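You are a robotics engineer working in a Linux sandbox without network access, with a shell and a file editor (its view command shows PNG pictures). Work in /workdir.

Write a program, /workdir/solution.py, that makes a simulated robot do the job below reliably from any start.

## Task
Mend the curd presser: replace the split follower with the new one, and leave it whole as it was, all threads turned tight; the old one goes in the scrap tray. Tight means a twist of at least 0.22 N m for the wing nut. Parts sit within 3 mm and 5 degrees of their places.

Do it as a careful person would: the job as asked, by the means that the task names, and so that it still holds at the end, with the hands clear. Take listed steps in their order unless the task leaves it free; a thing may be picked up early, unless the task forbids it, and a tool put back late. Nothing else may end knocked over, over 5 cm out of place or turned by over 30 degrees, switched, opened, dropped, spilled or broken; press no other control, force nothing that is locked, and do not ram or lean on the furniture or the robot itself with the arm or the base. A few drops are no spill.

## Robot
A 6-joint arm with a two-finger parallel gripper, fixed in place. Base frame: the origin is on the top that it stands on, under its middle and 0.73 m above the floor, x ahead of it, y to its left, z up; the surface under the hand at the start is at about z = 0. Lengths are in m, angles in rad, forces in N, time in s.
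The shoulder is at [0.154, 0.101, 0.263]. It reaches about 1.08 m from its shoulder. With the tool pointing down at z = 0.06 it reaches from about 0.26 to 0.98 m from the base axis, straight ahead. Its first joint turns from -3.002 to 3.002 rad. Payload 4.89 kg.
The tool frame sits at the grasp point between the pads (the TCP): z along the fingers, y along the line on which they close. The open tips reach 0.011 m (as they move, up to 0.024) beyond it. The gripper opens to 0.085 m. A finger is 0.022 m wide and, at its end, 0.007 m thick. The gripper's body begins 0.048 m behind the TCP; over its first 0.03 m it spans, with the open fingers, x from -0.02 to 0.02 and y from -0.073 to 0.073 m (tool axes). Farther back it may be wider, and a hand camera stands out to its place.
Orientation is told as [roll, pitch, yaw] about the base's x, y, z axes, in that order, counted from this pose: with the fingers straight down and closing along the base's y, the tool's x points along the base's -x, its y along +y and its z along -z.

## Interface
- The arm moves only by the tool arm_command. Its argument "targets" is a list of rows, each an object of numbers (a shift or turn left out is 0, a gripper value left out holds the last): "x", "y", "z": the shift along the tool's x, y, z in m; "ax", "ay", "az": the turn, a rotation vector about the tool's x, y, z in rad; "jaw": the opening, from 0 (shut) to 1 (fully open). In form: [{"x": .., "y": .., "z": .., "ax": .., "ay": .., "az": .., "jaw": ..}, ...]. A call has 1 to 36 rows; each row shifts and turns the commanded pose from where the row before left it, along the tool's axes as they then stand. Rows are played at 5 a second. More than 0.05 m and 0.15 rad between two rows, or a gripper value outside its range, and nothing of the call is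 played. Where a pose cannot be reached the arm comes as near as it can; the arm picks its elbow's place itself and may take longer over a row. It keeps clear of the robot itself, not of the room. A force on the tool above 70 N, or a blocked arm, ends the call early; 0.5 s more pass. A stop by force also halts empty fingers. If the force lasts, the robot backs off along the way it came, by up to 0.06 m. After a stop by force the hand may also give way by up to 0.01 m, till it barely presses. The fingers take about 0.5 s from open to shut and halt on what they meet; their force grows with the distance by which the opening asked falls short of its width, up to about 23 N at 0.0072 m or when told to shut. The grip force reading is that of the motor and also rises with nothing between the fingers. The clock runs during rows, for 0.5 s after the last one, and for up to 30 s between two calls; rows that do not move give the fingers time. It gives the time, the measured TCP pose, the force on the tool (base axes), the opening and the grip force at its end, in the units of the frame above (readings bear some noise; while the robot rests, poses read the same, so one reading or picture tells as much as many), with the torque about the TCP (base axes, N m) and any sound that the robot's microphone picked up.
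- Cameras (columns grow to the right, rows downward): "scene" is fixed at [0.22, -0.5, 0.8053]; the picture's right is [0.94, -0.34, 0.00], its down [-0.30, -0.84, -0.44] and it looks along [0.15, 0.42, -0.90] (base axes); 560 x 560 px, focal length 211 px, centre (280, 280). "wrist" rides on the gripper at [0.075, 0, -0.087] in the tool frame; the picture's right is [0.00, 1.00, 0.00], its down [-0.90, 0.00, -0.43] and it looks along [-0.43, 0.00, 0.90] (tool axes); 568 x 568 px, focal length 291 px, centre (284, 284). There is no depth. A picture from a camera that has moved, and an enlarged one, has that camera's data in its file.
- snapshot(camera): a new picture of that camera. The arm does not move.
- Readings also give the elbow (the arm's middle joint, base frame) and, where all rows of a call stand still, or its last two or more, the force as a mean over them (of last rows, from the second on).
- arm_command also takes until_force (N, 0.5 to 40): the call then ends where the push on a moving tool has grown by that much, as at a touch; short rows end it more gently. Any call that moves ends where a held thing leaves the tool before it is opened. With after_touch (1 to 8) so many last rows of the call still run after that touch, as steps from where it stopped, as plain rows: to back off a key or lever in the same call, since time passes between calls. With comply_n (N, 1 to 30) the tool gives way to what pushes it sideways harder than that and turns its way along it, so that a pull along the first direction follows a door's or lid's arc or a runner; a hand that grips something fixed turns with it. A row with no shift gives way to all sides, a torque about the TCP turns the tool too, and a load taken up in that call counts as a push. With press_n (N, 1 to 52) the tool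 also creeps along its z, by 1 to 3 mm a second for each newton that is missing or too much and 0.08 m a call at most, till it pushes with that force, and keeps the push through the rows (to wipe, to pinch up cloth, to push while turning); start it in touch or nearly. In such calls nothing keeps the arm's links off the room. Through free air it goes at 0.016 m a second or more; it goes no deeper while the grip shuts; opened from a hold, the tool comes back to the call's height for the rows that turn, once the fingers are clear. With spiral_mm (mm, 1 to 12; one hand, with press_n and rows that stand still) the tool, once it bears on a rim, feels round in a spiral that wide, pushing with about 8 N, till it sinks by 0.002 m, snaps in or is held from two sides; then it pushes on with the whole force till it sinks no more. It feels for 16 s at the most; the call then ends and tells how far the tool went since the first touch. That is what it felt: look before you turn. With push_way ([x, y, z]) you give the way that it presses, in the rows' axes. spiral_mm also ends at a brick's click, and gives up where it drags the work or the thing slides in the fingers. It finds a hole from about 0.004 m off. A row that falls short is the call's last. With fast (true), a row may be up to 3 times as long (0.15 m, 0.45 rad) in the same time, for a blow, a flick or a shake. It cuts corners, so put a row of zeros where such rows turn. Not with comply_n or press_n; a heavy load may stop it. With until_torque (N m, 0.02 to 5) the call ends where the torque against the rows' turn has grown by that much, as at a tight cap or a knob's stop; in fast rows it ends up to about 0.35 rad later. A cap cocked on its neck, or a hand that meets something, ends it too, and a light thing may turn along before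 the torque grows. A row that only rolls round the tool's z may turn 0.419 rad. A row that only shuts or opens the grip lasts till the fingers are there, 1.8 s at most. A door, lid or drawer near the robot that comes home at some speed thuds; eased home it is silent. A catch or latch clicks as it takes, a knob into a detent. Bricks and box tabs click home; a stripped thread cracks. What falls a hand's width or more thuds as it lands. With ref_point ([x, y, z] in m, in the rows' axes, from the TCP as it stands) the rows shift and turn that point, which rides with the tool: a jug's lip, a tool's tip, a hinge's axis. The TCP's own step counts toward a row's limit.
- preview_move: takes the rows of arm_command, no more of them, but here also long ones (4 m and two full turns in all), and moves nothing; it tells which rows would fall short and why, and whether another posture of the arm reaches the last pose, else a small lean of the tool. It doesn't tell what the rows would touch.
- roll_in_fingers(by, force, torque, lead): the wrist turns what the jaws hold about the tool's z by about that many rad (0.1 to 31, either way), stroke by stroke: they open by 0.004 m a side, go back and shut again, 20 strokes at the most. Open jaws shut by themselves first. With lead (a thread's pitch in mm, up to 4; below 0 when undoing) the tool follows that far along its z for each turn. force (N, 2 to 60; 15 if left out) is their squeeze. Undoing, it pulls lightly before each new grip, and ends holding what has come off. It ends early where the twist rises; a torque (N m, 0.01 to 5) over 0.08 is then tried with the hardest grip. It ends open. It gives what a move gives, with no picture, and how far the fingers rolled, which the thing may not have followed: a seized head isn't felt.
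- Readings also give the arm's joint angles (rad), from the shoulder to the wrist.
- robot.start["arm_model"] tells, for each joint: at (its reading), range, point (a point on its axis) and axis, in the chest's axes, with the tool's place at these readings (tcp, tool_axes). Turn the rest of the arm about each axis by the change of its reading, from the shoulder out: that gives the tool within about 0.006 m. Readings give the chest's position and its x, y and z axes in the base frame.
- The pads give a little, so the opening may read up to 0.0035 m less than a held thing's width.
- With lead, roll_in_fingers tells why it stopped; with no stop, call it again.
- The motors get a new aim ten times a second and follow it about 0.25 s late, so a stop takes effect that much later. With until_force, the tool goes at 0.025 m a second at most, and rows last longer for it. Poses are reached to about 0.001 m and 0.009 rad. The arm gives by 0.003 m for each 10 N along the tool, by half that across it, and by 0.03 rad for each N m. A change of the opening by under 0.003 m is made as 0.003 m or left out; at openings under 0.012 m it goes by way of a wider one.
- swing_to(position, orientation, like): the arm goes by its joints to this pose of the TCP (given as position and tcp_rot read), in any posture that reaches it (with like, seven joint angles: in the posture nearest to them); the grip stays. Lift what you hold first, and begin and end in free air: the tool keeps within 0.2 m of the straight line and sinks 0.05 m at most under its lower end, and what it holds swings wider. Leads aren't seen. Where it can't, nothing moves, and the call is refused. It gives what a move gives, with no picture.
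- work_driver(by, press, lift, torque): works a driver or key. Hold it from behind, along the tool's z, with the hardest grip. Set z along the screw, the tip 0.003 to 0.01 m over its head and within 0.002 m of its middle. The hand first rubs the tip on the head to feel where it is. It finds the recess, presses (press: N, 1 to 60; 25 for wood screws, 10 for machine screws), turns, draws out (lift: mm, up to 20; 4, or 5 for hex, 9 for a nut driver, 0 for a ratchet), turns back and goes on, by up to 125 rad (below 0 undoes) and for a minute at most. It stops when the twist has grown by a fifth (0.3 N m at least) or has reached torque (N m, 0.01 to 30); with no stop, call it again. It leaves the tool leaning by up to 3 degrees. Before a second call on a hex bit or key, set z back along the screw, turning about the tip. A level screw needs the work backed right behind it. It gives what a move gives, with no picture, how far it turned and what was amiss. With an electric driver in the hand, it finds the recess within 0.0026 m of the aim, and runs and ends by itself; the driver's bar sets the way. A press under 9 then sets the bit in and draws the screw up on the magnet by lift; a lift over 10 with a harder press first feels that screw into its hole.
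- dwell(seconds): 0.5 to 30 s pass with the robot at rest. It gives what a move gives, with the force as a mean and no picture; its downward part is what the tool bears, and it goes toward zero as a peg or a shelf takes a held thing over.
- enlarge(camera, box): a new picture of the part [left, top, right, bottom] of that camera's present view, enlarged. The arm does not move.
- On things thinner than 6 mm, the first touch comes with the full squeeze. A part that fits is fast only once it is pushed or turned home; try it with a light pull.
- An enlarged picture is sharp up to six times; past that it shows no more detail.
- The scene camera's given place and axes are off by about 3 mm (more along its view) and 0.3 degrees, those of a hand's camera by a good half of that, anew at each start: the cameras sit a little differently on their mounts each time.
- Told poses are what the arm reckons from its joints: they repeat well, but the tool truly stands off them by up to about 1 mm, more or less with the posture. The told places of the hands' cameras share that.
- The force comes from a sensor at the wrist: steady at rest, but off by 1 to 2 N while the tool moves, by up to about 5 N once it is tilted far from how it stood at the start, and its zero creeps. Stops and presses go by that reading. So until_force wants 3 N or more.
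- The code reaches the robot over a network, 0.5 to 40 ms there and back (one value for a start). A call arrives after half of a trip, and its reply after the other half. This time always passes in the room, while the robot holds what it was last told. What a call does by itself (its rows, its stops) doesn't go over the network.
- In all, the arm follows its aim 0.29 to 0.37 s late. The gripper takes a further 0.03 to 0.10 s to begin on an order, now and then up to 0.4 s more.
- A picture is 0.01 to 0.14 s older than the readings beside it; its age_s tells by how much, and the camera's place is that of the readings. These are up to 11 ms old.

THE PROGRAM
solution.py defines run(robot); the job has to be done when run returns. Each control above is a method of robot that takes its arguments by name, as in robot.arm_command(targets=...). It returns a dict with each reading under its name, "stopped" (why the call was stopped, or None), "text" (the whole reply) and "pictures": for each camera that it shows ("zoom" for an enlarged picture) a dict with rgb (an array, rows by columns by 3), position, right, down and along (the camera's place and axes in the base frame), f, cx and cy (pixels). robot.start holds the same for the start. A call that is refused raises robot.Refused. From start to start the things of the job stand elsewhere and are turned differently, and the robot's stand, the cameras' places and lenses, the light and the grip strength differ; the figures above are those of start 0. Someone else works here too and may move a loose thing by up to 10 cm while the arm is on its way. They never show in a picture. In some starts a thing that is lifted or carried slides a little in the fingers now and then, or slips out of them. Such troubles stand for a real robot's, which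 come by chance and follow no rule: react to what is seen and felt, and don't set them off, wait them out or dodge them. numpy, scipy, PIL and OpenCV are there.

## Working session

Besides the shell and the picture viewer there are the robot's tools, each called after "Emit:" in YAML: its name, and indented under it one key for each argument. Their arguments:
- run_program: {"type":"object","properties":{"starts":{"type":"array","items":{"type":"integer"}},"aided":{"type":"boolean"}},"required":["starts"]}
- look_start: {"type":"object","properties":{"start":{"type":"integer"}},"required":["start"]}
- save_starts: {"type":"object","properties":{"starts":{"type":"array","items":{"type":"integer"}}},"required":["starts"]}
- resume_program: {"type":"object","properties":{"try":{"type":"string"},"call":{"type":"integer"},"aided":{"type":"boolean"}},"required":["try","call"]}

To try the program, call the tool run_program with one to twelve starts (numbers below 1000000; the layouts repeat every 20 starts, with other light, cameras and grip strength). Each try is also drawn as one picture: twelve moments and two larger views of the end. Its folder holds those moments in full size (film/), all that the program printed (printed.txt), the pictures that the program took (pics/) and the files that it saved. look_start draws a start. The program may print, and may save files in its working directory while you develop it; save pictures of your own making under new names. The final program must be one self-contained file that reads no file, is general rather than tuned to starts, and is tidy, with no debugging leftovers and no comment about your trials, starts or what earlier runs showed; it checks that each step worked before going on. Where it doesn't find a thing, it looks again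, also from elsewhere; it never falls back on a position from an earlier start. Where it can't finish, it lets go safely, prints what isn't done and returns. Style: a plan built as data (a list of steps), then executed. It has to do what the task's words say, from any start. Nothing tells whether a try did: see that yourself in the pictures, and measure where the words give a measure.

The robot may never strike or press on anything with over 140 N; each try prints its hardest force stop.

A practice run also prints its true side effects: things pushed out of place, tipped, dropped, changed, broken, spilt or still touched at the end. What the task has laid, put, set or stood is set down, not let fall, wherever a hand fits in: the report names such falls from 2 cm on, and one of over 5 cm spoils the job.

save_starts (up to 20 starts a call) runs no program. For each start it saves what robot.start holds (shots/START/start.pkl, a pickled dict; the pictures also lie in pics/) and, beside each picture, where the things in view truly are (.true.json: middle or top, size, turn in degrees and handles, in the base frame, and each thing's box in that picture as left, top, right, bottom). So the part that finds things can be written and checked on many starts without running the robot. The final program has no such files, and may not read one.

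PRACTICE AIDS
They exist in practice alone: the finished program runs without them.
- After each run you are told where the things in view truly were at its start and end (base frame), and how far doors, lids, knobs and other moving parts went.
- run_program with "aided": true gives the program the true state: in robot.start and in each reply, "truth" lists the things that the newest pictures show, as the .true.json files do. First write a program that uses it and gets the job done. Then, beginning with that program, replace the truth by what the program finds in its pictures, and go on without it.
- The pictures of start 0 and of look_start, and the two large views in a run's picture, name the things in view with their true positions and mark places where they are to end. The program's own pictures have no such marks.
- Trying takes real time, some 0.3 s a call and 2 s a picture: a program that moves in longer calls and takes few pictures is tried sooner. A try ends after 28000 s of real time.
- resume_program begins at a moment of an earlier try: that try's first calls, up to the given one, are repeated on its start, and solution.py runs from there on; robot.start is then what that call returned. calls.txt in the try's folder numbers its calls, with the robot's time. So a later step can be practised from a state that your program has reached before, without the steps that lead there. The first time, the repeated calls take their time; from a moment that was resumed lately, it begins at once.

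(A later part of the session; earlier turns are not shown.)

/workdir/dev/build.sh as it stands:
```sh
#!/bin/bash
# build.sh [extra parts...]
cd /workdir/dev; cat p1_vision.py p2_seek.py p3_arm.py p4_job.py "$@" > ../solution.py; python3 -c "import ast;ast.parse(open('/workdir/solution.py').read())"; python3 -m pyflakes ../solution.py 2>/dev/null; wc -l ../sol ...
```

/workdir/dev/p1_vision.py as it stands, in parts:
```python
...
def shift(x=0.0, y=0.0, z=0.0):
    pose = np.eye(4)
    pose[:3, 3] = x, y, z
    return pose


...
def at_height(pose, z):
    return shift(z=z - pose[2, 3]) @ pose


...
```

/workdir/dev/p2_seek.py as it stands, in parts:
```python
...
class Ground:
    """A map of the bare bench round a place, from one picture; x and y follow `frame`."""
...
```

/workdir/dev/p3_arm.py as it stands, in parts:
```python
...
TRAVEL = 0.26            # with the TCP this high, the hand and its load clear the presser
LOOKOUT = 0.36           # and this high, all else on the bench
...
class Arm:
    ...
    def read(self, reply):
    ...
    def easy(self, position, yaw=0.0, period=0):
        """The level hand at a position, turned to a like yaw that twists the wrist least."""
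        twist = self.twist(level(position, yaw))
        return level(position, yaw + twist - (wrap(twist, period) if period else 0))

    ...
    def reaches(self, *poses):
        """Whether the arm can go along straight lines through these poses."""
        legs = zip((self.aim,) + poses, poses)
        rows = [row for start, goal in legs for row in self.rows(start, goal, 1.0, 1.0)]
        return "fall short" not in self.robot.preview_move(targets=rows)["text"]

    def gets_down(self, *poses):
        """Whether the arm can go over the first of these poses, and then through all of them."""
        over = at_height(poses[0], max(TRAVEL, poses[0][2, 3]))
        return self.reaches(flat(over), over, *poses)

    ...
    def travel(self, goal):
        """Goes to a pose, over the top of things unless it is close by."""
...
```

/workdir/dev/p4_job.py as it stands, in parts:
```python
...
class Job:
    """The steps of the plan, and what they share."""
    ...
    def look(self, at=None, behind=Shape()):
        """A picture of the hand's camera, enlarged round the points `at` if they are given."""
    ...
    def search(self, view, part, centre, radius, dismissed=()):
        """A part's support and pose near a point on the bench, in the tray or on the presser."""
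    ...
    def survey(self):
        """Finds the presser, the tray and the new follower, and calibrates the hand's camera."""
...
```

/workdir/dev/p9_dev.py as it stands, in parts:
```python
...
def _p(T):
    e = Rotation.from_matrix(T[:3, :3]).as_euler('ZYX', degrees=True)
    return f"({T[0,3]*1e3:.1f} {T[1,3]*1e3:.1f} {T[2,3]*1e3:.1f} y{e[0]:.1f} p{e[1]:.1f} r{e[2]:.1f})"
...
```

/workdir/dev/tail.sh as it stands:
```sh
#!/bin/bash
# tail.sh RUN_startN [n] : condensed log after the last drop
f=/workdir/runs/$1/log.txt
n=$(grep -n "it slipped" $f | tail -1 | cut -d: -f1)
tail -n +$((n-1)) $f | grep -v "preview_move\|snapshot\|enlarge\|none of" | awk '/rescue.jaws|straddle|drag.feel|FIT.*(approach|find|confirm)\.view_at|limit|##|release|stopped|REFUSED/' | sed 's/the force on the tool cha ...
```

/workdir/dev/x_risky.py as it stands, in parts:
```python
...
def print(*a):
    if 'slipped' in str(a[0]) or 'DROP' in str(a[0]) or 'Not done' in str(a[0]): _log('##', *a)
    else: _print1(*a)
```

View /workdir/runs/033_start4/film.png

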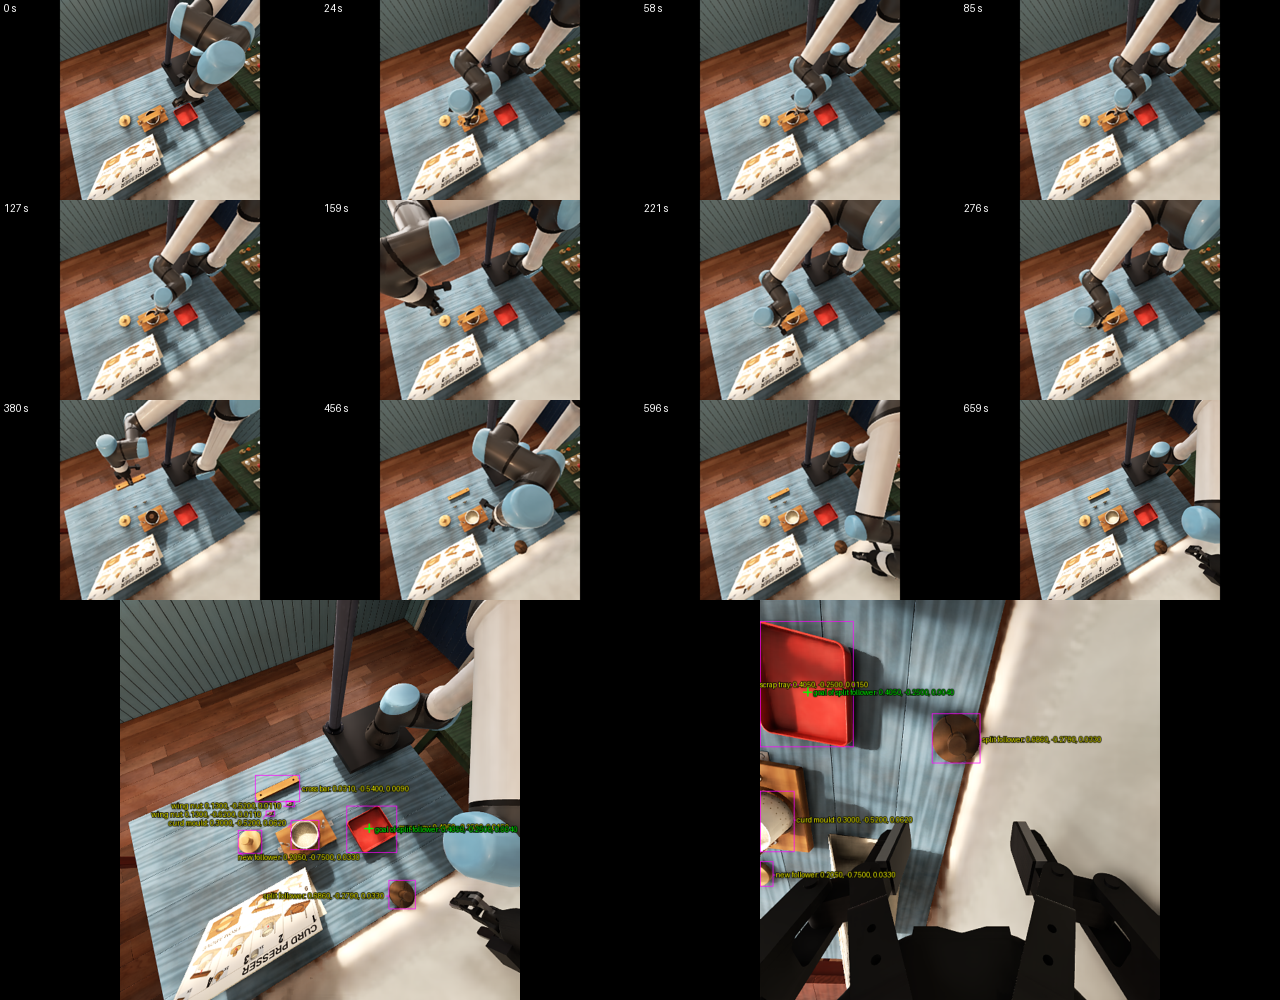

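```bash
cd /workdir && for s in 11 13; do echo == $s; dev/tail.sh 033_start$s 200 | tail -24; done; grep -c preview_move runs/033_start13/log.txt; grep REFUSED runs/033_start11/log.txt | cut -c1-250 | head -3
```

```text
== 11
   FIT164 nut confirm s0.14 of1 (369.9 -679.6 13.6 y104.2 p-0.0 r125.0)  TRUE [250, -505] z156 y-119.0 t0
   FIT249 nut find s0.53 of20 (247.0 -336.3 24.0 y175.8 p0.0 r0.0)  TRUE [250, -505] z156 y-119.0 t0
   FIT287 nut find s0.45 of20 (248.1 -501.2 24.0 y119.6 p0.0 r0.0)  TRUE [250, -505] z156 y-119.0 t0
   FIT350 nut find s0.90 of1 (-20.0 -421.9 0.0 y87.6 p0.0 r0.0)  TRUE [-20, -421] z0 y-92.0 t0
REFUSED swing_to it found no way there; nothing moved
   FIT371 nut find s0.41 of1 (274.6 -123.0 17.6 y93.4 p0.0 r125.0)  TRUE [250, -505] z156 y-119.0 t0
   FIT511 nut find s0.31 of1 (-11.9 -419.6 9.0 y-78.7 p-19.0 r92.0)  TRUE [-20, -421] z0 y-92.0 t0
REFUSED swing_to it found no way there; nothing moved
   FIT531 nut find s0.35 of1 (172.4 -427.4 33.0 y88.1 p19.0 r92.0)  TRUE [250, -505] z156 y-119.0 t0
   FIT562 nut find s0.58 of1 (270.6 -295.6 13.6 y-45.6 p0.0 r125.0)  TRUE [250, -505] z156 y-119.0 t0
   FIT597 nut find s0.63 of20 (247.7 -336.5 24.0 y48.7 p0.0 r0.0)  TRUE [250, -505] z156 y-119.0 t0
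   FIT608 nut confirm s0.46 of20 (245.8 -336.8 24.0 y37.1 p0.0 r0.0)  TRUE [250, -505] z156 y-119.0 t0
   FIT645 nut find s0.46 of1 (206.2 -457.6 33.0 y178.0 p19.0 r92.0)  TRUE [250, -505] z156 y-119.0 t0
   FIT715 nut find s0.93 of1 (-19.6 -422.7 -0.0 y86.4 p0.0 r0.0)  TRUE [-20, -421] z0 y-92.0 t0
REFUSED swing_to it found no way there; nothing moved
   FIT733 nut find s0.21 of1 (494.8 -819.2 9.0 y-98.6 p-19.0 r92.0)  TRUE [250, -505] z156 y-119.0 t0
REFUSED swing_to it found no way there; nothing moved
REFUSED swing_to it found no way there; nothing moved
   FIT944 nut find s0.37 of1 (91.2 -411.9 13.6 y-44.9 p0.0 r125.0)  TRUE [-20, -421] z0 y-92.0 t0
   FIT976 nut find s0.46 of1 (176.1 -439.2 33.0 y103.2 p-19.0 r92.0)  TRUE [250, -505] z156 y-119.0 t0
   FIT1015 nut find s0.38 of1 (453.6 -567.2 9.0 y134.0 p-19.0 r92.0)  TRUE [250, -505] z156 y-119.0 t0
   FIT1128 nut find s0.33 of20 (246.1 -549.3 -0.0 y140.2 p0.0 r0.0)  TRUE [250, -505] z156 y-119.0 t0
## Could not put the near nut on its stud: it is nowhere to be seen.
## Not done: put the near nut on its stud.
== 13
497 t663.0 straddle.settle.move n1 p 135.4 -702.2 24.3 r 0 4 -1531 j7 -0.12 F[-0.5, -0.9, 1.5] Tz0.0 g63.9  
498 t664.0 free.rescue.jaws n1 p 135.5 -702.3 24.3 r 0 2 -1531 j7 -0.12 F[-0.5, -1.1, 2.4] Tz0.01 g36.0  
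504 t676.2 rescue.set_down.feel n26{'until_force': 4} p -19.9 -673.9 24.6 r -4 3 -1580 j7 -0.31 F[-0.8, -0.3, 1.1] Tz0.0 g36.0 stopped in row 19: the force on the tool changed by as much as 
506 t678.2 set_down.release.jaws n1 p -19.8 -673.9 24.6 r -4 3 -1580 j7 -0.31 F[-0.5, -0.1, 1.6] Tz0.01 g64.5  
   FIT136 bar find s0.66 of1 (-20.7 -579.0 14.3 y90.8 p-11.1 r-5.9)  TRUE [-19, -578] z0 y-90.0 t0
   FIT139 bar approach s0.79 of1 (-19.4 -579.0 0.0 y89.4 p0.0 r0.0)  TRUE [-19, -578] z0 y-90.0 t0
   FIT155 bar find s0.65 of1 (-20.4 -579.2 14.4 y90.8 p-10.9 r-5.9)  TRUE [-19, -578] z0 y-90.0 t0
   FIT158 bar approach s0.77 of1 (-19.5 -578.5 0.0 y89.5 p0.0 r0.0)  TRUE [-19, -578] z0 y-90.0 t0
   FIT174 bar find s0.64 of1 (-20.5 -579.2 14.5 y90.8 p-11.1 r-6.0)  TRUE [-19, -578] z0 y-90.0 t0
   FIT177 bar approach s0.79 of1 (-19.1 -578.7 -0.0 y89.4 p0.0 r0.0)  TRUE [-19, -578] z0 y-90.0 t0
   FIT193 bar find s0.65 of1 (-20.2 -579.1 14.7 y90.8 p-11.0 r-6.0)  TRUE [-19, -578] z0 y-90.0 t0
   FIT196 bar approach s0.77 of1 (-19.6 -579.0 0.0 y89.5 p0.0 r0.0)  TRUE [-19, -578] z0 y-90.0 t0
   FIT212 bar find s0.65 of1 (-20.8 -579.5 14.6 y90.9 p-11.2 r-5.9)  TRUE [-19, -578] z0 y-90.0 t0
   FIT215 bar approach s0.81 of1 (-19.3 -578.4 -0.0 y89.4 p0.0 r0.0)  TRUE [-19, -578] z0 y-90.0 t0
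   FIT218 bar find s0.63 of1 (-20.3 -579.6 15.0 y90.8 p-11.2 r-6.0)  TRUE [-19, -578] z0 y-90.0 t0
   FIT221 bar approach s0.77 of1 (-19.2 -578.3 0.0 y89.4 p0.0 r0.0)  TRUE [-19, -578] z0 y-90.0 t0
   FIT237 bar find s0.64 of1 (-20.6 -579.2 14.0 y90.8 p-10.8 r-5.7)  TRUE [-19, -578] z0 y-90.0 t0
   FIT240 bar approach s0.79 of1 (-19.3 -578.4 0.0 y89.4 p0.0 r0.0)  TRUE [-19, -578] z0 y-90.0 t0
   FIT256 bar find s0.64 of1 (-20.5 -579.6 14.5 y90.8 p-11.0 r-5.9)  TRUE [-19, -578] z0 y-90.0 t0
   FIT259 bar approach s0.78 of1 (-19.5 -578.9 0.0 y89.4 p0.0 r0.0)  TRUE [-19, -578] z0 y-90.0 t0
   FIT275 bar find s0.64 of1 (-20.5 -579.6 14.6 y90.9 p-11.1 r-6.2)  TRUE [-19, -578] z0 y-90.0 t0
   FIT278 bar approach s0.80 of1 (-18.9 -578.6 0.0 y89.4 p0.0 r0.0)  TRUE [-19, -578] z0 y-90.0 t0
## Could not put the cross bar on the studs: the fingers do not get hold of it.
## Not done: put the cross bar on the studs; put the far nut on its stud; screw the far nut down; put the near nut on its stud.
4222
REFUSED swing_to it found no way there; nothing moved
REFUSED swing_to it found no way there; nothing moved
REFUSED swing_to it found no way there; nothing moved
```

```bash
cd /workdir && grep preview_move runs/033_start13/log.txt | cut -d' ' -f3- | sed 's/[0-9]\+/N/g' | sort | uniq -c | sort -rn | head -8; grep preview_move runs/033_start13/log.txt | tail -2; grep -n "release\|##" runs/033_start11/log.txt | cut -c1-130 | head -24; grep -n "FIT.*nut find.view_at" runs/033_start11/log.txt | head -5 | cut -c1-160; grep -B3 -m1 REFUSED runs/033_start11/log.txt | cut -c1-250
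```

```text
    892 can_descend.gets_down.reaches would fall short: row N, N, N, N (row N: the arm would meet the robot's body; short by N.N m and N.N rad; another posture of the arm reaches the las
    651 can_descend.gets_down.reaches would fall short: row N, N, N (row N: the arm would meet the robot's body; short by N.N m and N.N rad; another posture of the arm reaches the last p
    424 can_descend.gets_down.reaches would fall short: row N, N, N, N, N, N, N (row N: the arm would meet the robot's body; short by N.N m and N.N rad; another posture of the arm reac
    407 can_descend.gets_down.reaches would fall short: row N, N, N, N, N (row N: the arm would meet the robot's body; short by N.N m and N.N rad; another posture of the arm reaches th
    334 can_descend.gets_down.reaches would fall short: row N, N, N (row N: the arm would meet the robot's body; short by N.N m and N.N rad; no clear posture reaches the last pose from h
    299 can_descend.gets_down.reaches would fall short: row N, N (row N: the arm would meet the robot's body; short by N.N m and N.N rad; another posture of the arm reaches the last pose
    164 can_descend.gets_down.reaches would fall short: row N, N, N, N (row N: the arm would meet the robot's body; short by N.N m and N.N rad; no clear posture reaches the last pose fro
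    110 can_descend.gets_down.reaches would fall short: row N, N, N, N (row N: the arm would meet the robot's body; short by N.N m and N.N rad; no clear posture reaches the last pose f
4777 preview_move drag.gets_down.reaches would fall short: row 1, 2, 3, 4, 5, 6 (row 1: the arm would meet the robot's body; short by 0.002 m and 0.087 rad; another posture of the arm reaches
4778 preview_move drag.gets_down.reaches would fall short: row 2, 3, 4, 5, 6, 7, 8 (row 2: the arm would meet the robot's body; short by 0.002 m and 0.175 rad; another posture of the arm reac
27:## Done: find the presser, the tray and the new follower.
105:## Done: unscrew the near nut.
135:123 t184.4 carry.release.jaws n1 p 79.5 -420.9 25.5 r 5 3 -1571 j7 -0.28 F[-0.1, 0.1, 1.5] Tz0.0 g50.8  
140:## Done: lay the near nut aside.
220:## Done: unscrew the far nut.
250:230 t343.0 carry.release.jaws n1 p 79.6 -520.9 25.1 r 5 7 -1557 j7 -0.24 F[0.2, 0.0, 1.5] Tz0.01 g50.8  
255:## Done: lay the far nut aside.
346:322 t391.7 carry.release.jaws n1 p 519.8 -320.6 25.0 r -3 10 -1559 j7 0.71 F[-0.3, -0.3, 0.9] Tz-0.01 g64.0  
351:## Done: lay the cross bar aside.
377:## DROP split follower at rel [-173.0, 142.0, 260.0] in tray_floor.travel.move
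397:##   it slipped from the fingers
455:404 t491.3 carry.release.jaws n1 p 355.7 -150.7 60.8 r 8 26 -1569 j7 0.67 F[-0.2, 0.5, 1.3] Tz0.0 g64.4  
460:## Done: put the split follower in the scrap tray.
502:444 t540.1 carry.release.jaws n1 p 249.6 -420.7 129.2 r 2 37 -1571 j7 0.12 F[-0.2, 0.1, 0.7] Tz0.0 g63.6  
509:## Done: put the new follower in the mould.
563:482 t592.0 carry.release.jaws n1 p 248.7 -419.3 162.9 r -7 21 -1577 j7 0.14 F[-0.3, -0.1, 1.2] Tz-0.01 g64.0  
568:## Done: put the cross bar on the studs.
609:522 t637.4 carry.release.jaws n1 p 249.5 -504.3 189.5 r -1 10 -1575 j7 0.11 F[-0.3, 0.0, 1.0] Tz-0.02 g50.8  
614:## Done: put the far nut on its stud.
680:## Done: screw the far nut down.
1907:## Could not put the near nut on its stud: it is nowhere to be seen.
1908:## Not done: put the near nut on its stud.
578:   FIT72 nut find.view_at.best_fit s0.98 of1 (79.0 -521.4 -0.0 y90.1 p0.0 r0.0)  TRUE [80, -521] z0 y-89.0 t0
705:   FIT94 nut find.view_at.best_fit s0.96 of1 (79.2 -421.7 0.0 y90.3 p0.0 r0.0)  TRUE [80, -421] z0 y-89.0 t0
760:   FIT136 nut find.view_at.best_fit s0.98 of1 (-20.8 -422.0 0.0 y86.9 p0.0 r0.0)  TRUE [-20, -421] z0 y-92.0 t0
784:   FIT153 nut find.view_at.best_fit s0.75 of1 (368.4 -675.9 13.6 y94.0 p0.0 r125.0)  TRUE [250, -505] z156 y-119.0 t0
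895:   FIT249 nut find.view_at.best_fit s0.53 of20 (247.0 -336.3 24.0 y175.8 p0.0 r0.0)  TRUE [250, -505] z156 y-119.0 t0
610 t772.7 confirm.rise.move n3 p 79.8 -421.5 359.9 r -3 2 -1845 j7 0.00 F[-1.0, 0.2, 0.7] Tz-0.01 g50.8  
611 preview_move confirm.travel.reaches would fall short: row 1, 2, 3 (row 1: the arm would meet the robot's body; short by 0.019 m and 0.401 rad; no clear posture reaches the last pose from
612 preview_move confirm.travel.reaches would fall short: row 2, 3, 4, 5 (row 2: the arm would meet the robot's body; short by 0.019 m and 0.401 rad; no clear posture reaches the last pose f
REFUSED swing_to it found no way there; nothing moved
```

```bash
cd /workdir && sed -n 681,765p runs/033_start11/log.txt | grep -v "none of\|sight\|snapshot\|enlarge" | cut -c1-260 | head -40; grep -n "release" runs/033_start13/log.txt | tail -1; awk '$1>=506 && $1<=545' runs/033_start13/log.txt | grep -v "none of\|sight\|snapshot\|enlarge\|FIT" | cut -c1-270 | head -36
```

```text
589 t743.0 grasp.approach.jaws n1 p 249.4 -505.3 206.4 r -2 3 -2094 j7 0.63 F[-0.2, 0.3, 0.9] Tz-0.01 g50.8  
590 t744.1 lookouts.rise.move n2 p 249.3 -504.9 260.5 r 0 2 -2094 j7 0.63 F[-0.3, 0.4, 0.8] Tz-0.01 g50.8  
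591 preview_move lookouts.travel.reaches every row is in reach
592 t745.8 lookouts.travel.move n5 p 80.1 -420.4 261.3 r 0 2 -1845 j7 -0.00 F[-0.7, 0.0, 0.7] Tz-0.01 g50.8  
593 t746.8 lookouts.look.pause n0 p 80.4 -420.6 261.2 r -4 2 -1845 j7 0.00 F[-0.3, 0.0, 0.5] Tz0.0 g50.8  
595 t749.0 view_at.look.pause n0 p 80.4 -420.6 261.2 r -4 2 -1845 j7 0.00 F[-0.2, -0.3, 1.1] Tz-0.01 g50.8  
   FIT94 nut find.view_at.best_fit s0.96 of1 (79.2 -421.7 0.0 y90.3 p0.0 r0.0)  TRUE [80, -421] z0 y-89.0 t0
597 preview_move can_descend.gets_down.reaches every row is in reach
598 preview_move can_descend.gets_down.reaches every row is in reach
599 t750.5 descend.travel.move n3 p 79.8 -421.5 261.1 r -4 4 -1566 j7 -0.28 F[-0.3, 0.1, 1.0] Tz0.0 g50.8  
600 t758.4 approach.descend.feel n36{'until_force': 8} p 79.2 -421.6 80.7 r -4 4 -1566 j7 -0.28 F[-0.6, 0.2, 1.3] Tz0.0 g50.8  
601 t760.2 approach.descend.feel n6{'until_force': 8} p 78.9 -421.8 50.9 r -4 4 -1566 j7 -0.28 F[-0.6, 0.4, 1.1] Tz-0.01 g50.8  
602 t761.3 view_at.look.pause n0 p 78.9 -421.8 51.1 r -4 4 -1566 j7 -0.28 F[-0.4, 0.4, 1.2] Tz0.0 g50.8  
   FIT95 nut approach.view_at.best_fit s0.05 of20 (81.7 -420.4 0.0 y158.0 p0.0 r0.0)  TRUE [-20, -421] z0 y-92.0 t0
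   FIT96 nut view_at.or_propped.best_fit s0.17 of1 (88.2 -426.4 -4.1 y89.2 p7.4 r11.9)  TRUE [-20, -421] z0 y-92.0 t0
604 t765.5 lookouts.rise.move n6 p 79.9 -421.4 260.5 r -4 2 -1566 j7 -0.28 F[-0.5, 0.0, 0.6] Tz-0.01 g50.8  
605 t766.6 lookouts.travel.move n2 p 79.8 -421.5 260.3 r -3 2 -1846 j7 0.00 F[-0.6, -0.3, 0.5] Tz-0.01 g50.8  
606 t767.6 lookouts.look.pause n0 p 79.8 -421.5 260.3 r -3 2 -1845 j7 0.00 F[-0.7, -0.3, 0.6] Tz-0.01 g50.8  
608 t771.4 view_at.look.pause n0 p 79.8 -421.5 260.3 r -3 2 -1845 j7 0.00 F[-0.4, -0.1, 0.5] Tz-0.01 g50.8  
   FIT136 nut find.view_at.best_fit s0.98 of1 (-20.8 -422.0 0.0 y86.9 p0.0 r0.0)  TRUE [-20, -421] z0 y-92.0 t0
610 t772.7 confirm.rise.move n3 p 79.8 -421.5 359.9 r -3 2 -1845 j7 0.00 F[-1.0, 0.2, 0.7] Tz-0.01 g50.8  
611 preview_move confirm.travel.reaches would fall short: row 1, 2, 3 (row 1: the arm would meet the robot's body; short by 0.019 m and 0.401 rad; no clear posture reaches the last pose from
612 preview_move confirm.travel.reaches would fall short: row 2, 3, 4, 5 (row 2: the arm would meet the robot's body; short by 0.019 m and 0.401 rad; no clear posture reaches the last pose f
REFUSED swing_to it found no way there; nothing moved
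613 t774.1 confirm.travel.move n3 p 79.5 -422.1 260.2 r -3 3 -1845 j7 0.00 F[-0.9, -0.2, 1.1] Tz0.0 g50.8  
654:506 t678.2 set_down.release.jaws n1 p -19.8 -673.9 24.6 r -4 3 -1580 j7 -0.31 F[-0.5, -0.1, 1.6] Tz0.01 g64.5  
506 t678.2 set_down.release.jaws n1 p -19.8 -673.9 24.6 r -4 3 -1580 j7 -0.31 F[-0.5, -0.1, 1.6] Tz0.01 g64.5  
507 t679.3 free.rescue.move n2 p -19.8 -673.4 69.6 r -2 3 -1580 j7 -0.31 F[-0.7, -0.3, 0.8] Tz0.0 g64.5  
508 t680.9 free.rise.move n5 p -19.9 -673.5 260.0 r -4 2 -1580 j7 -0.31 F[0.2, -0.2, 0.4] Tz-0.01 g64.5  
509 t681.7 grasp.approach.jaws n1 p -19.9 -673.5 260.0 r -2 3 -1580 j7 -0.31 F[-0.3, 0.0, 0.6] Tz-0.01 g64.5  
510 preview_move lookouts.travel.reaches would fall short: row 1 (row 1: the arm would meet the robot's body; short by 0.059 m and 0.227 rad; no clear posture reaches the last pose from here;
511 preview_move lookouts.travel.reaches would fall short: row 2, 3 (row 2: the arm would meet the robot's body; short by 0.059 m and 0.227 rad; no clear posture reaches the last pose from he
512 t683.0 swing.rise.move n3 p -19.8 -673.5 360.3 r -4 2 -1580 j7 -0.31 F[-0.5, -0.4, 0.8] Tz-0.01 g64.5  
513 t684.2 lookouts.travel.swing n0 p -18.8 -578.8 360.7 r 0 -2 -1939 j7 0.00 F[-1.0, -1.1, 1.3] Tz0.01 g64.5  
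514 t685.4 lookouts.travel.move n3 p -19.3 -579.0 275.1 r 0 0 -1937 j7 0.00 F[-0.7, 0.1, 1.6] Tz0.01 g64.5  out of reach, approached as far as the arm can: row 3 (row 3: the arm would meet the robot's body; short by 0.015 m and 0.0 rad)
515 t686.4 travel.move.pause n0 p -19.3 -579.1 275.4 r 0 0 -1937 j7 0.00 F[-0.5, -0.1, 1.5] Tz0.01 g64.5  
516 preview_move lookouts.travel.reaches every row is in reach
517 t689.5 lookouts.travel.move n12 p -18.8 -578.6 361.1 r -4 2 -361 j7 -1.58 F[-0.6, -0.8, 0.7] Tz-0.02 g64.5  
518 t690.5 lookouts.look.pause n0 p -18.8 -578.6 360.9 r -2 2 -365 j7 -1.57 F[-0.6, -0.4, 0.3] Tz-0.01 g64.5  
520 t691.9 view_at.look.pause n0 p -18.8 -578.6 360.9 r -2 2 -365 j7 -1.57 F[-0.7, -0.8, 0.6] Tz-0.01 g64.5  
522 preview_move can_descend.gets_down.reaches would fall short: row 2, 3, 4 (row 2: the arm would meet the robot's body; short by 0.013 m and 0.157 rad; another posture of the arm reaches the last
523 preview_move can_descend.gets_down.reaches would fall short: row 5, 6, 7 (row 5: the arm would meet the robot's body; short by 0.013 m and 0.541 rad; another posture of the arm reaches the last
524 preview_move can_descend.gets_down.reaches would fall short: row 2, 3, 4 (row 2: the arm would meet the robot's body; short by 0.013 m and 0.157 rad; another posture of the arm reaches the last
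525 preview_move can_descend.gets_down.reaches would fall short: row 2, 3, 4 (row 2: the arm would meet the robot's body; short by 0.013 m and 0.157 rad; another posture of the arm reaches the last
526 preview_move can_descend.gets_down.reaches would fall short: row 2, 3, 4 (row 2: the arm would meet the robot's body; short by 0.013 m and 0.157 rad; no clear posture reaches the last pose from
527 preview_move can_descend.gets_down.reaches would fall short: row 2, 3, 4 (row 2: the arm would meet the robot's body; short by 0.013 m and 0.157 rad; no clear posture reaches the last pose from
528 preview_move can_descend.gets_down.reaches would fall short: row 2, 3, 4 (row 2: the arm would meet the robot's body; short by 0.013 m and 0.157 rad; no clear posture reaches the last pose from
529 preview_move can_descend.gets_down.reaches would fall short: row 2, 3, 4 (row 2: the arm would meet the robot's body; short by 0.013 m and 0.157 rad; no clear posture reaches the last pose from
530 preview_move can_descend.gets_down.reaches would fall short: row 2, 3, 4 (row 2: the arm would meet the robot's body; short by 0.013 m and 0.157 rad; no clear posture reaches the last pose from
531 preview_move can_descend.gets_down.reaches would fall short: row 2, 3, 4 (row 2: the arm would meet the robot's body; short by 0.013 m and 0.157 rad; no clear posture reaches the last pose from
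532 preview_move can_descend.gets_down.reaches every row is in reach
533 preview_move descend.travel.reaches every row is in reach
534 t695.0 descend.travel.move n9 p -18.7 -578.2 288.2 r 0 5 -1581 j7 -0.36 F[-0.6, -0.9, 1.2] Tz0.02 g64.5  
535 t695.9 approach.descend.feel n1{'until_force': 8} p -18.7 -578.2 288.7 r 0 3 -1580 j7 -0.36 F[-0.5, -1.2, 1.5] Tz0.02 g64.5  
536 t696.9 view_at.look.pause n0 p -18.7 -578.2 288.6 r 0 3 -1580 j7 -0.36 F[-0.6, -0.9, 1.5] Tz0.02 g64.5  
538 preview_move can_descend.gets_down.reaches would fall short: row 1, 2, 3 (row 1: the arm would meet the robot's body; short by 0.014 m and 0.0 rad; another posture of the arm reaches the last p
539 preview_move can_descend.gets_down.reaches would fall short: row 1, 2, 3, 4 (row 1: the arm would meet the robot's body; short by 0.014 m and 0.0 rad; another posture of the arm reaches the las
540 preview_move can_descend.gets_down.reaches would fall short: row 1, 2, 3, 4 (row 1: the arm would meet the robot's body; short by 0.024 m and 0.0 rad; another posture of the arm reaches the las
541 preview_move can_descend.gets_down.reaches would fall short: row 3, 4 (row 3: the arm would meet the robot's body; short by 0.128 m and 0.0 rad; another posture of the arm reaches the last pose
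542 preview_move can_descend.gets_down.reaches would fall short: row 3, 4, 5, 6, 7 (row 3: the arm would meet the robot's body; short by 0.007 m and 0.768 rad; another posture of the arm reaches th
543 preview_move can_descend.gets_down.reaches would fall short: row 1, 2, 3, 4 (row 1: the arm would meet the robot's body; short by 0.034 m and 0.0 rad; another posture of the arm reaches the las
544 preview_move can_descend.gets_down.reaches would fall short: row 2, 3, 4 (row 2: the arm would meet the robot's body; short by 0.0 m and 0.297 rad; another posture of the arm reaches the last p
```

```bash
cd /workdir && cat > dev/slips.py <<'E'
import sys,glob,re,collections
tot=collections.Counter()
for d in sorted(sum((glob.glob(f'/workdir/runs/{a}') for a in sys.argv[1:]),[])):
    try: L=open(d+'/log.txt').read().split('\n')
    except: continue
    out=[]; last='start'; gap=None; n=0
    for i,l in enumerate(L):
        if l.startswith('## Done'): last=l[9:]; n+=1
        m=re.search(r' p (\S+) (\S+) (\S+) r .* g([0-9.]+)',l)
        if 'held thing left' in l and 'jaws' not in l:
            kind={2:'nut',4:'nut',5:'bar',6:'split',7:'new',8:'bar',9:'nut',11:'nut'}.get(n,str(n))
            out.append(f"{kind}@z{float(m[3]):.0f}:{l.split()[2].split('.')[-2]}"); tot[kind]+=1
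    end='FAIL' if any('Could not' in l for l in L) else 'ok'
    if n>=5: tot['runs']+=1
    if out: print(d.split('/')[-1],end,' '.join(out)); tot['slippy']+=1
print(tot)
E
python3 dev/slips.py '0[12]*' '03*'; grep -l "confirm\." runs/02[0-9]*/log.txt | wc -l
```

```text
0Traceback (most recent call last):
  File "/workdir/dev/slips.py", line 12, in <module>
    out.append(f"{kind}@z{float(m[3]):.0f}:{l.split()[2].split('.')[-2]}"); tot[kind]+=1
                                            ~~~~~~~~~~~~~~~~~~~~~~~^^^^
IndexError: list index out of range
```

```bash
cd /workdir && sed -i "s/l.split()\[2\].split('.')\[-2\]/l.split()[2]/" dev/slips.py && python3 dev/slips.py '0[12]*' '03*' | cut -c1-220; ls runs | cut -c1-3 | uniq -c | awk '$1>3' | tr '\n' ' '
```

```text
012_start5 ok 0@z180:n2
013_start5 ok 0@z71:lower.travel.move
014_start17 ok new@z260:travel.rise.move new@z260:travel.rise.move new@z253:travel.rise.move
014_start5 FAIL nut@z261:travel.rise.move nut@z110:travel.rise.move
017_start4 FAIL nut@z260:lower.travel.move
018_start16 FAIL nut@z260:lower.travel.move split@z246:travel.rise.move
018_start18 ok nut@z122:travel.rise.move nut@z64:grasp.rescue.move
019_start22 ok nut@z45:lower.travel.move
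019_start33 ok bar@z76:lower.travel.move nut@z159:travel.rise.move
019_start38 ok split@z260:travel.rise.move
027_start29 ok nut@z259:lower.travel.move split@z167:rise.move
029_start46 ok bar@z253:lower.travel.move
030_start5 FAIL nut@z218:travel.rise.move nut@z57:grasp.rescue.move
031_start4 ok nut@z166:lower.travel.move bar@z260:set_down.travel.move bar@z196:travel.rise.move nut@z260:lower.travel.move nut@z238:travel.rise.move
031_start5 ok new@z260:travel.rise.move nut@z258:travel.rise.move
033_start12 ok bar@z70:free.rescue.move new@z260:travel.rise.move new@z259:lower.travel.move new@z260:travel.rise.move nut@z260:set_down.travel.move nut@z148:set_down.travel.move nut@z194:travel.rise.move nut@z260:travel
Counter({'runs': 65, 'nut': 19, 'slippy': 16, 'new': 7, 'bar': 5, 'split': 3, '0': 2})
      6 009       4 013       6 014       8 017       6 018       8 019       4 027       4 029      12 030       8 031       8 033 
```

```bash
cd /workdir/dev && cat > x_map.py <<'E'

def _run(robot):
    job = Job(robot); arm = job.arm
    job.survey()
    arm.travel(job.presser @ shift(z=TRAVEL))
    _bi.print('presser', _p(job.presser), 'front', job.front)
    for y in np.arange(-0.3, -0.91, -0.075):
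        row = ''
        for x in np.arange(-0.15, 0.21, 0.025):
            hand = arm.easy((x, y, 0.025))
            row += '.' if arm.gets_down(hand) else ('o' if arm.reaches(at_height(hand, 0.1), hand) else '#')
        _bi.print(f'{y:.3f}', row)
    for k, (along, side) in enumerate(((0.1, job.front), (-0.1, job.front), (0.0, -job.front), (-0.15, -job.front))):
        arm.travel(job.presser @ shift(along, 0.08 * side, LOOKOUT + 0.06))
        v = job.look(); g = Ground(v, job.presser, 0.55)
        cv2.imwrite(f'g{k}.png', np.hstack([cv2.resize(v.rgb.astype('u1')[..., ::-1], (442, 442)), cv2.resize(np.repeat(g.bare[::-1, :, None], 3, 2).astype('u1') * 255, (442, 442))]))
E
./build.sh p9_dev.py x_map.py
```

```text
1777 ../solution.py
```

Emit:
run_program:
  starts: [11,2]
  aided: true

```text
start 11: the program ran to its end; ended at 52 s after 236 calls; force stops 0; side effects: none; picture: runs/034_start11/film.png
truly, at the start (base frame, m): curd mould middle [0.25, -0.42, 0.062], turned -90.0 degrees; new follower middle [0.248, -0.658, 0.033], turned -62.0 degrees; cross bar middle [0.25, -0.42, 0.147], turned -90.0 degrees; wing nut middle [0.25, -0.505, 0.166], turned -90.0 degrees; split follower middle [0.25, -0.42, 0.105], turned -90.0 degrees; scrap top [0.355, -0.15, 0.004], turned -90.0 degrees
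truly, at the end (base frame, m): curd mould middle [0.25, -0.42, 0.062], turned -90.0 degrees; new follower middle [0.248, -0.658, 0.033], turned -62.0 degrees; cross bar middle [0.25, -0.42, 0.147], turned -90.0 degrees; wing nut middle [0.25, -0.335, 0.166], turned -90.0 degrees; wing nut middle [0.25, -0.505, 0.166], turned -90.0 degrees; split follower middle [0.25, -0.42, 0.105], turned -90.0 degrees; scrap top [0.355, -0.15, 0.004], turned -90.0 degrees; scrap tray middle [0.355, -0.15, 0.015], turned -90.0 degrees
presser (249.4 -420.5 0.0 y-90.0 p0.0 r0.0) front -1
-0.300 ###########....
-0.375 ##########.....
-0.450 ########.......
-0.525 #######........
-0.600 #####o.........
-0.675 ##oo...........
-0.750 o..............
-0.825 ...............
-0.900 ooooooooooooooo
end at 52.0 calls 236

start 2: the program ran to its end; ended at 43 s after 238 calls; force stops 0; side effects: none; picture: runs/034_start2/film.png
truly, at the start (base frame, m): curd mould middle [0.2, -0.57, 0.062], turned -90.0 degrees; new follower middle [0.178, -0.83, 0.033], turned 125.0 degrees; cross bar middle [0.2, -0.57, 0.147], turned -90.0 degrees; wing nut middle [0.2, -0.485, 0.166], turned -90.0 degrees; wing nut middle [0.2, -0.655, 0.166], turned -90.0 degrees; split follower middle [0.2, -0.57, 0.105], turned -90.0 degrees; scrap top [0.305, -0.3, 0.004], turned -90.0 degrees; scrap tray middle [0.305, -0.3, 0.015], turned -90.0 degrees
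truly, at the end (base frame, m): curd mould middle [0.2, -0.57, 0.062], turned -90.0 degrees; new follower middle [0.178, -0.83, 0.033], turned 125.0 degrees; cross bar middle [0.2, -0.57, 0.147], turned -90.0 degrees; wing nut middle [0.2, -0.485, 0.166], turned -90.0 degrees; wing nut middle [0.2, -0.655, 0.166], turned -90.0 degrees; split follower middle [0.2, -0.57, 0.105], turned -90.0 degrees; scrap top [0.305, -0.3, 0.004], turned -90.0 degrees; scrap tray middle [0.305, -0.3, 0.015], turned -90.0 degrees
presser (200.2 -569.7 0.0 y-89.9 p0.0 r0.0) front -1
-0.300 ###########....
-0.375 ##########.....
-0.450 #########......
-0.525 #######o.......
-0.600 #####oo........
-0.675 #ooo...........
-0.750 ...............
-0.825 ...............
-0.900 ooooooooooooooo
end at 42.8 calls 238
```

```bash
cd /workdir && python3 -c "
import cv2,numpy as np
a=[cv2.imread(f'runs/034_start11/g{k}.png') for k in range(4)]
cv2.imwrite('/tmp/m.png',np.vstack([np.hstack(a[:2]),np.hstack(a[2:])])[::1,::1])
im=cv2.imread('/tmp/m.png'); cv2.imwrite('/tmp/m.png',cv2.resize(im,None,fx=0.75,fy=0.75,interpolation=cv2.INTER_AREA))"
```

```text
(no output)
```

View /tmp/m.png

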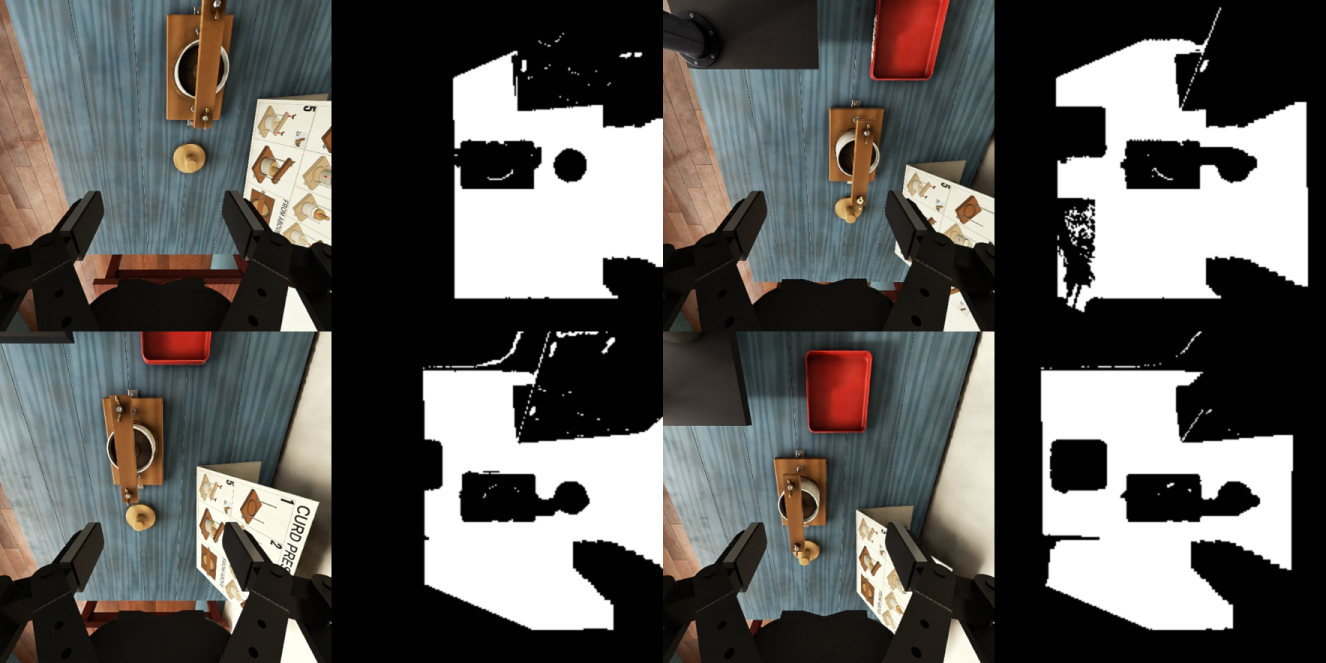

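```bash
cd /workdir && cat > dev/moved.py <<'E'
import sys,glob,re,math
for d in sorted(sum((glob.glob(f'/workdir/runs/{a}') for a in sys.argv[1:]),[])):
    try: L=open(d+'/log.txt').read().split('\n')
    except: continue
    prev=None
    for l in L:
        if 'slipped' in l or 'release' in l or 'rescue' in l or 'drag' in l: prev=None
        m=re.search(r'FIT\d+ (\w+) (\S+) s(\S+) of\d+ \((\S+) (\S+) .*TRUE \[(-?\d+), (-?\d+)\] z(\S+)',l)
        if m and ('find.view_at' in m[2] or 'approach.view_at' in m[2]):
            t=(int(m[6]),int(m[7]))
            if prev and prev[0]==m[1] and prev[2]>0.7 and 'approach' in m[2] and math.dist(t,prev[1])>15: print(d.split('/')[-1],m[1],prev[1],'->',t,round(math.dist(t,prev[1])))
            prev=(m[1],t,float(m[3])) if 'find' in m[2] else None
E
python3 dev/moved.py '0[12]*' '03*'
```

```text
019_start20 nut (130, -420) -> (139, -481) 62
027_start38 nut (130, -609) -> (75, -661) 76
029_start29 follower (167, -843) -> (213, -906) 78
031_start0 nut (48, -465) -> (87, -416) 63
031_start7 follower (225, -781) -> (139, -775) 86
033_start11 nut (80, -421) -> (-20, -421) 100
033_start12 nut (56, -823) -> (103, -738) 97
```

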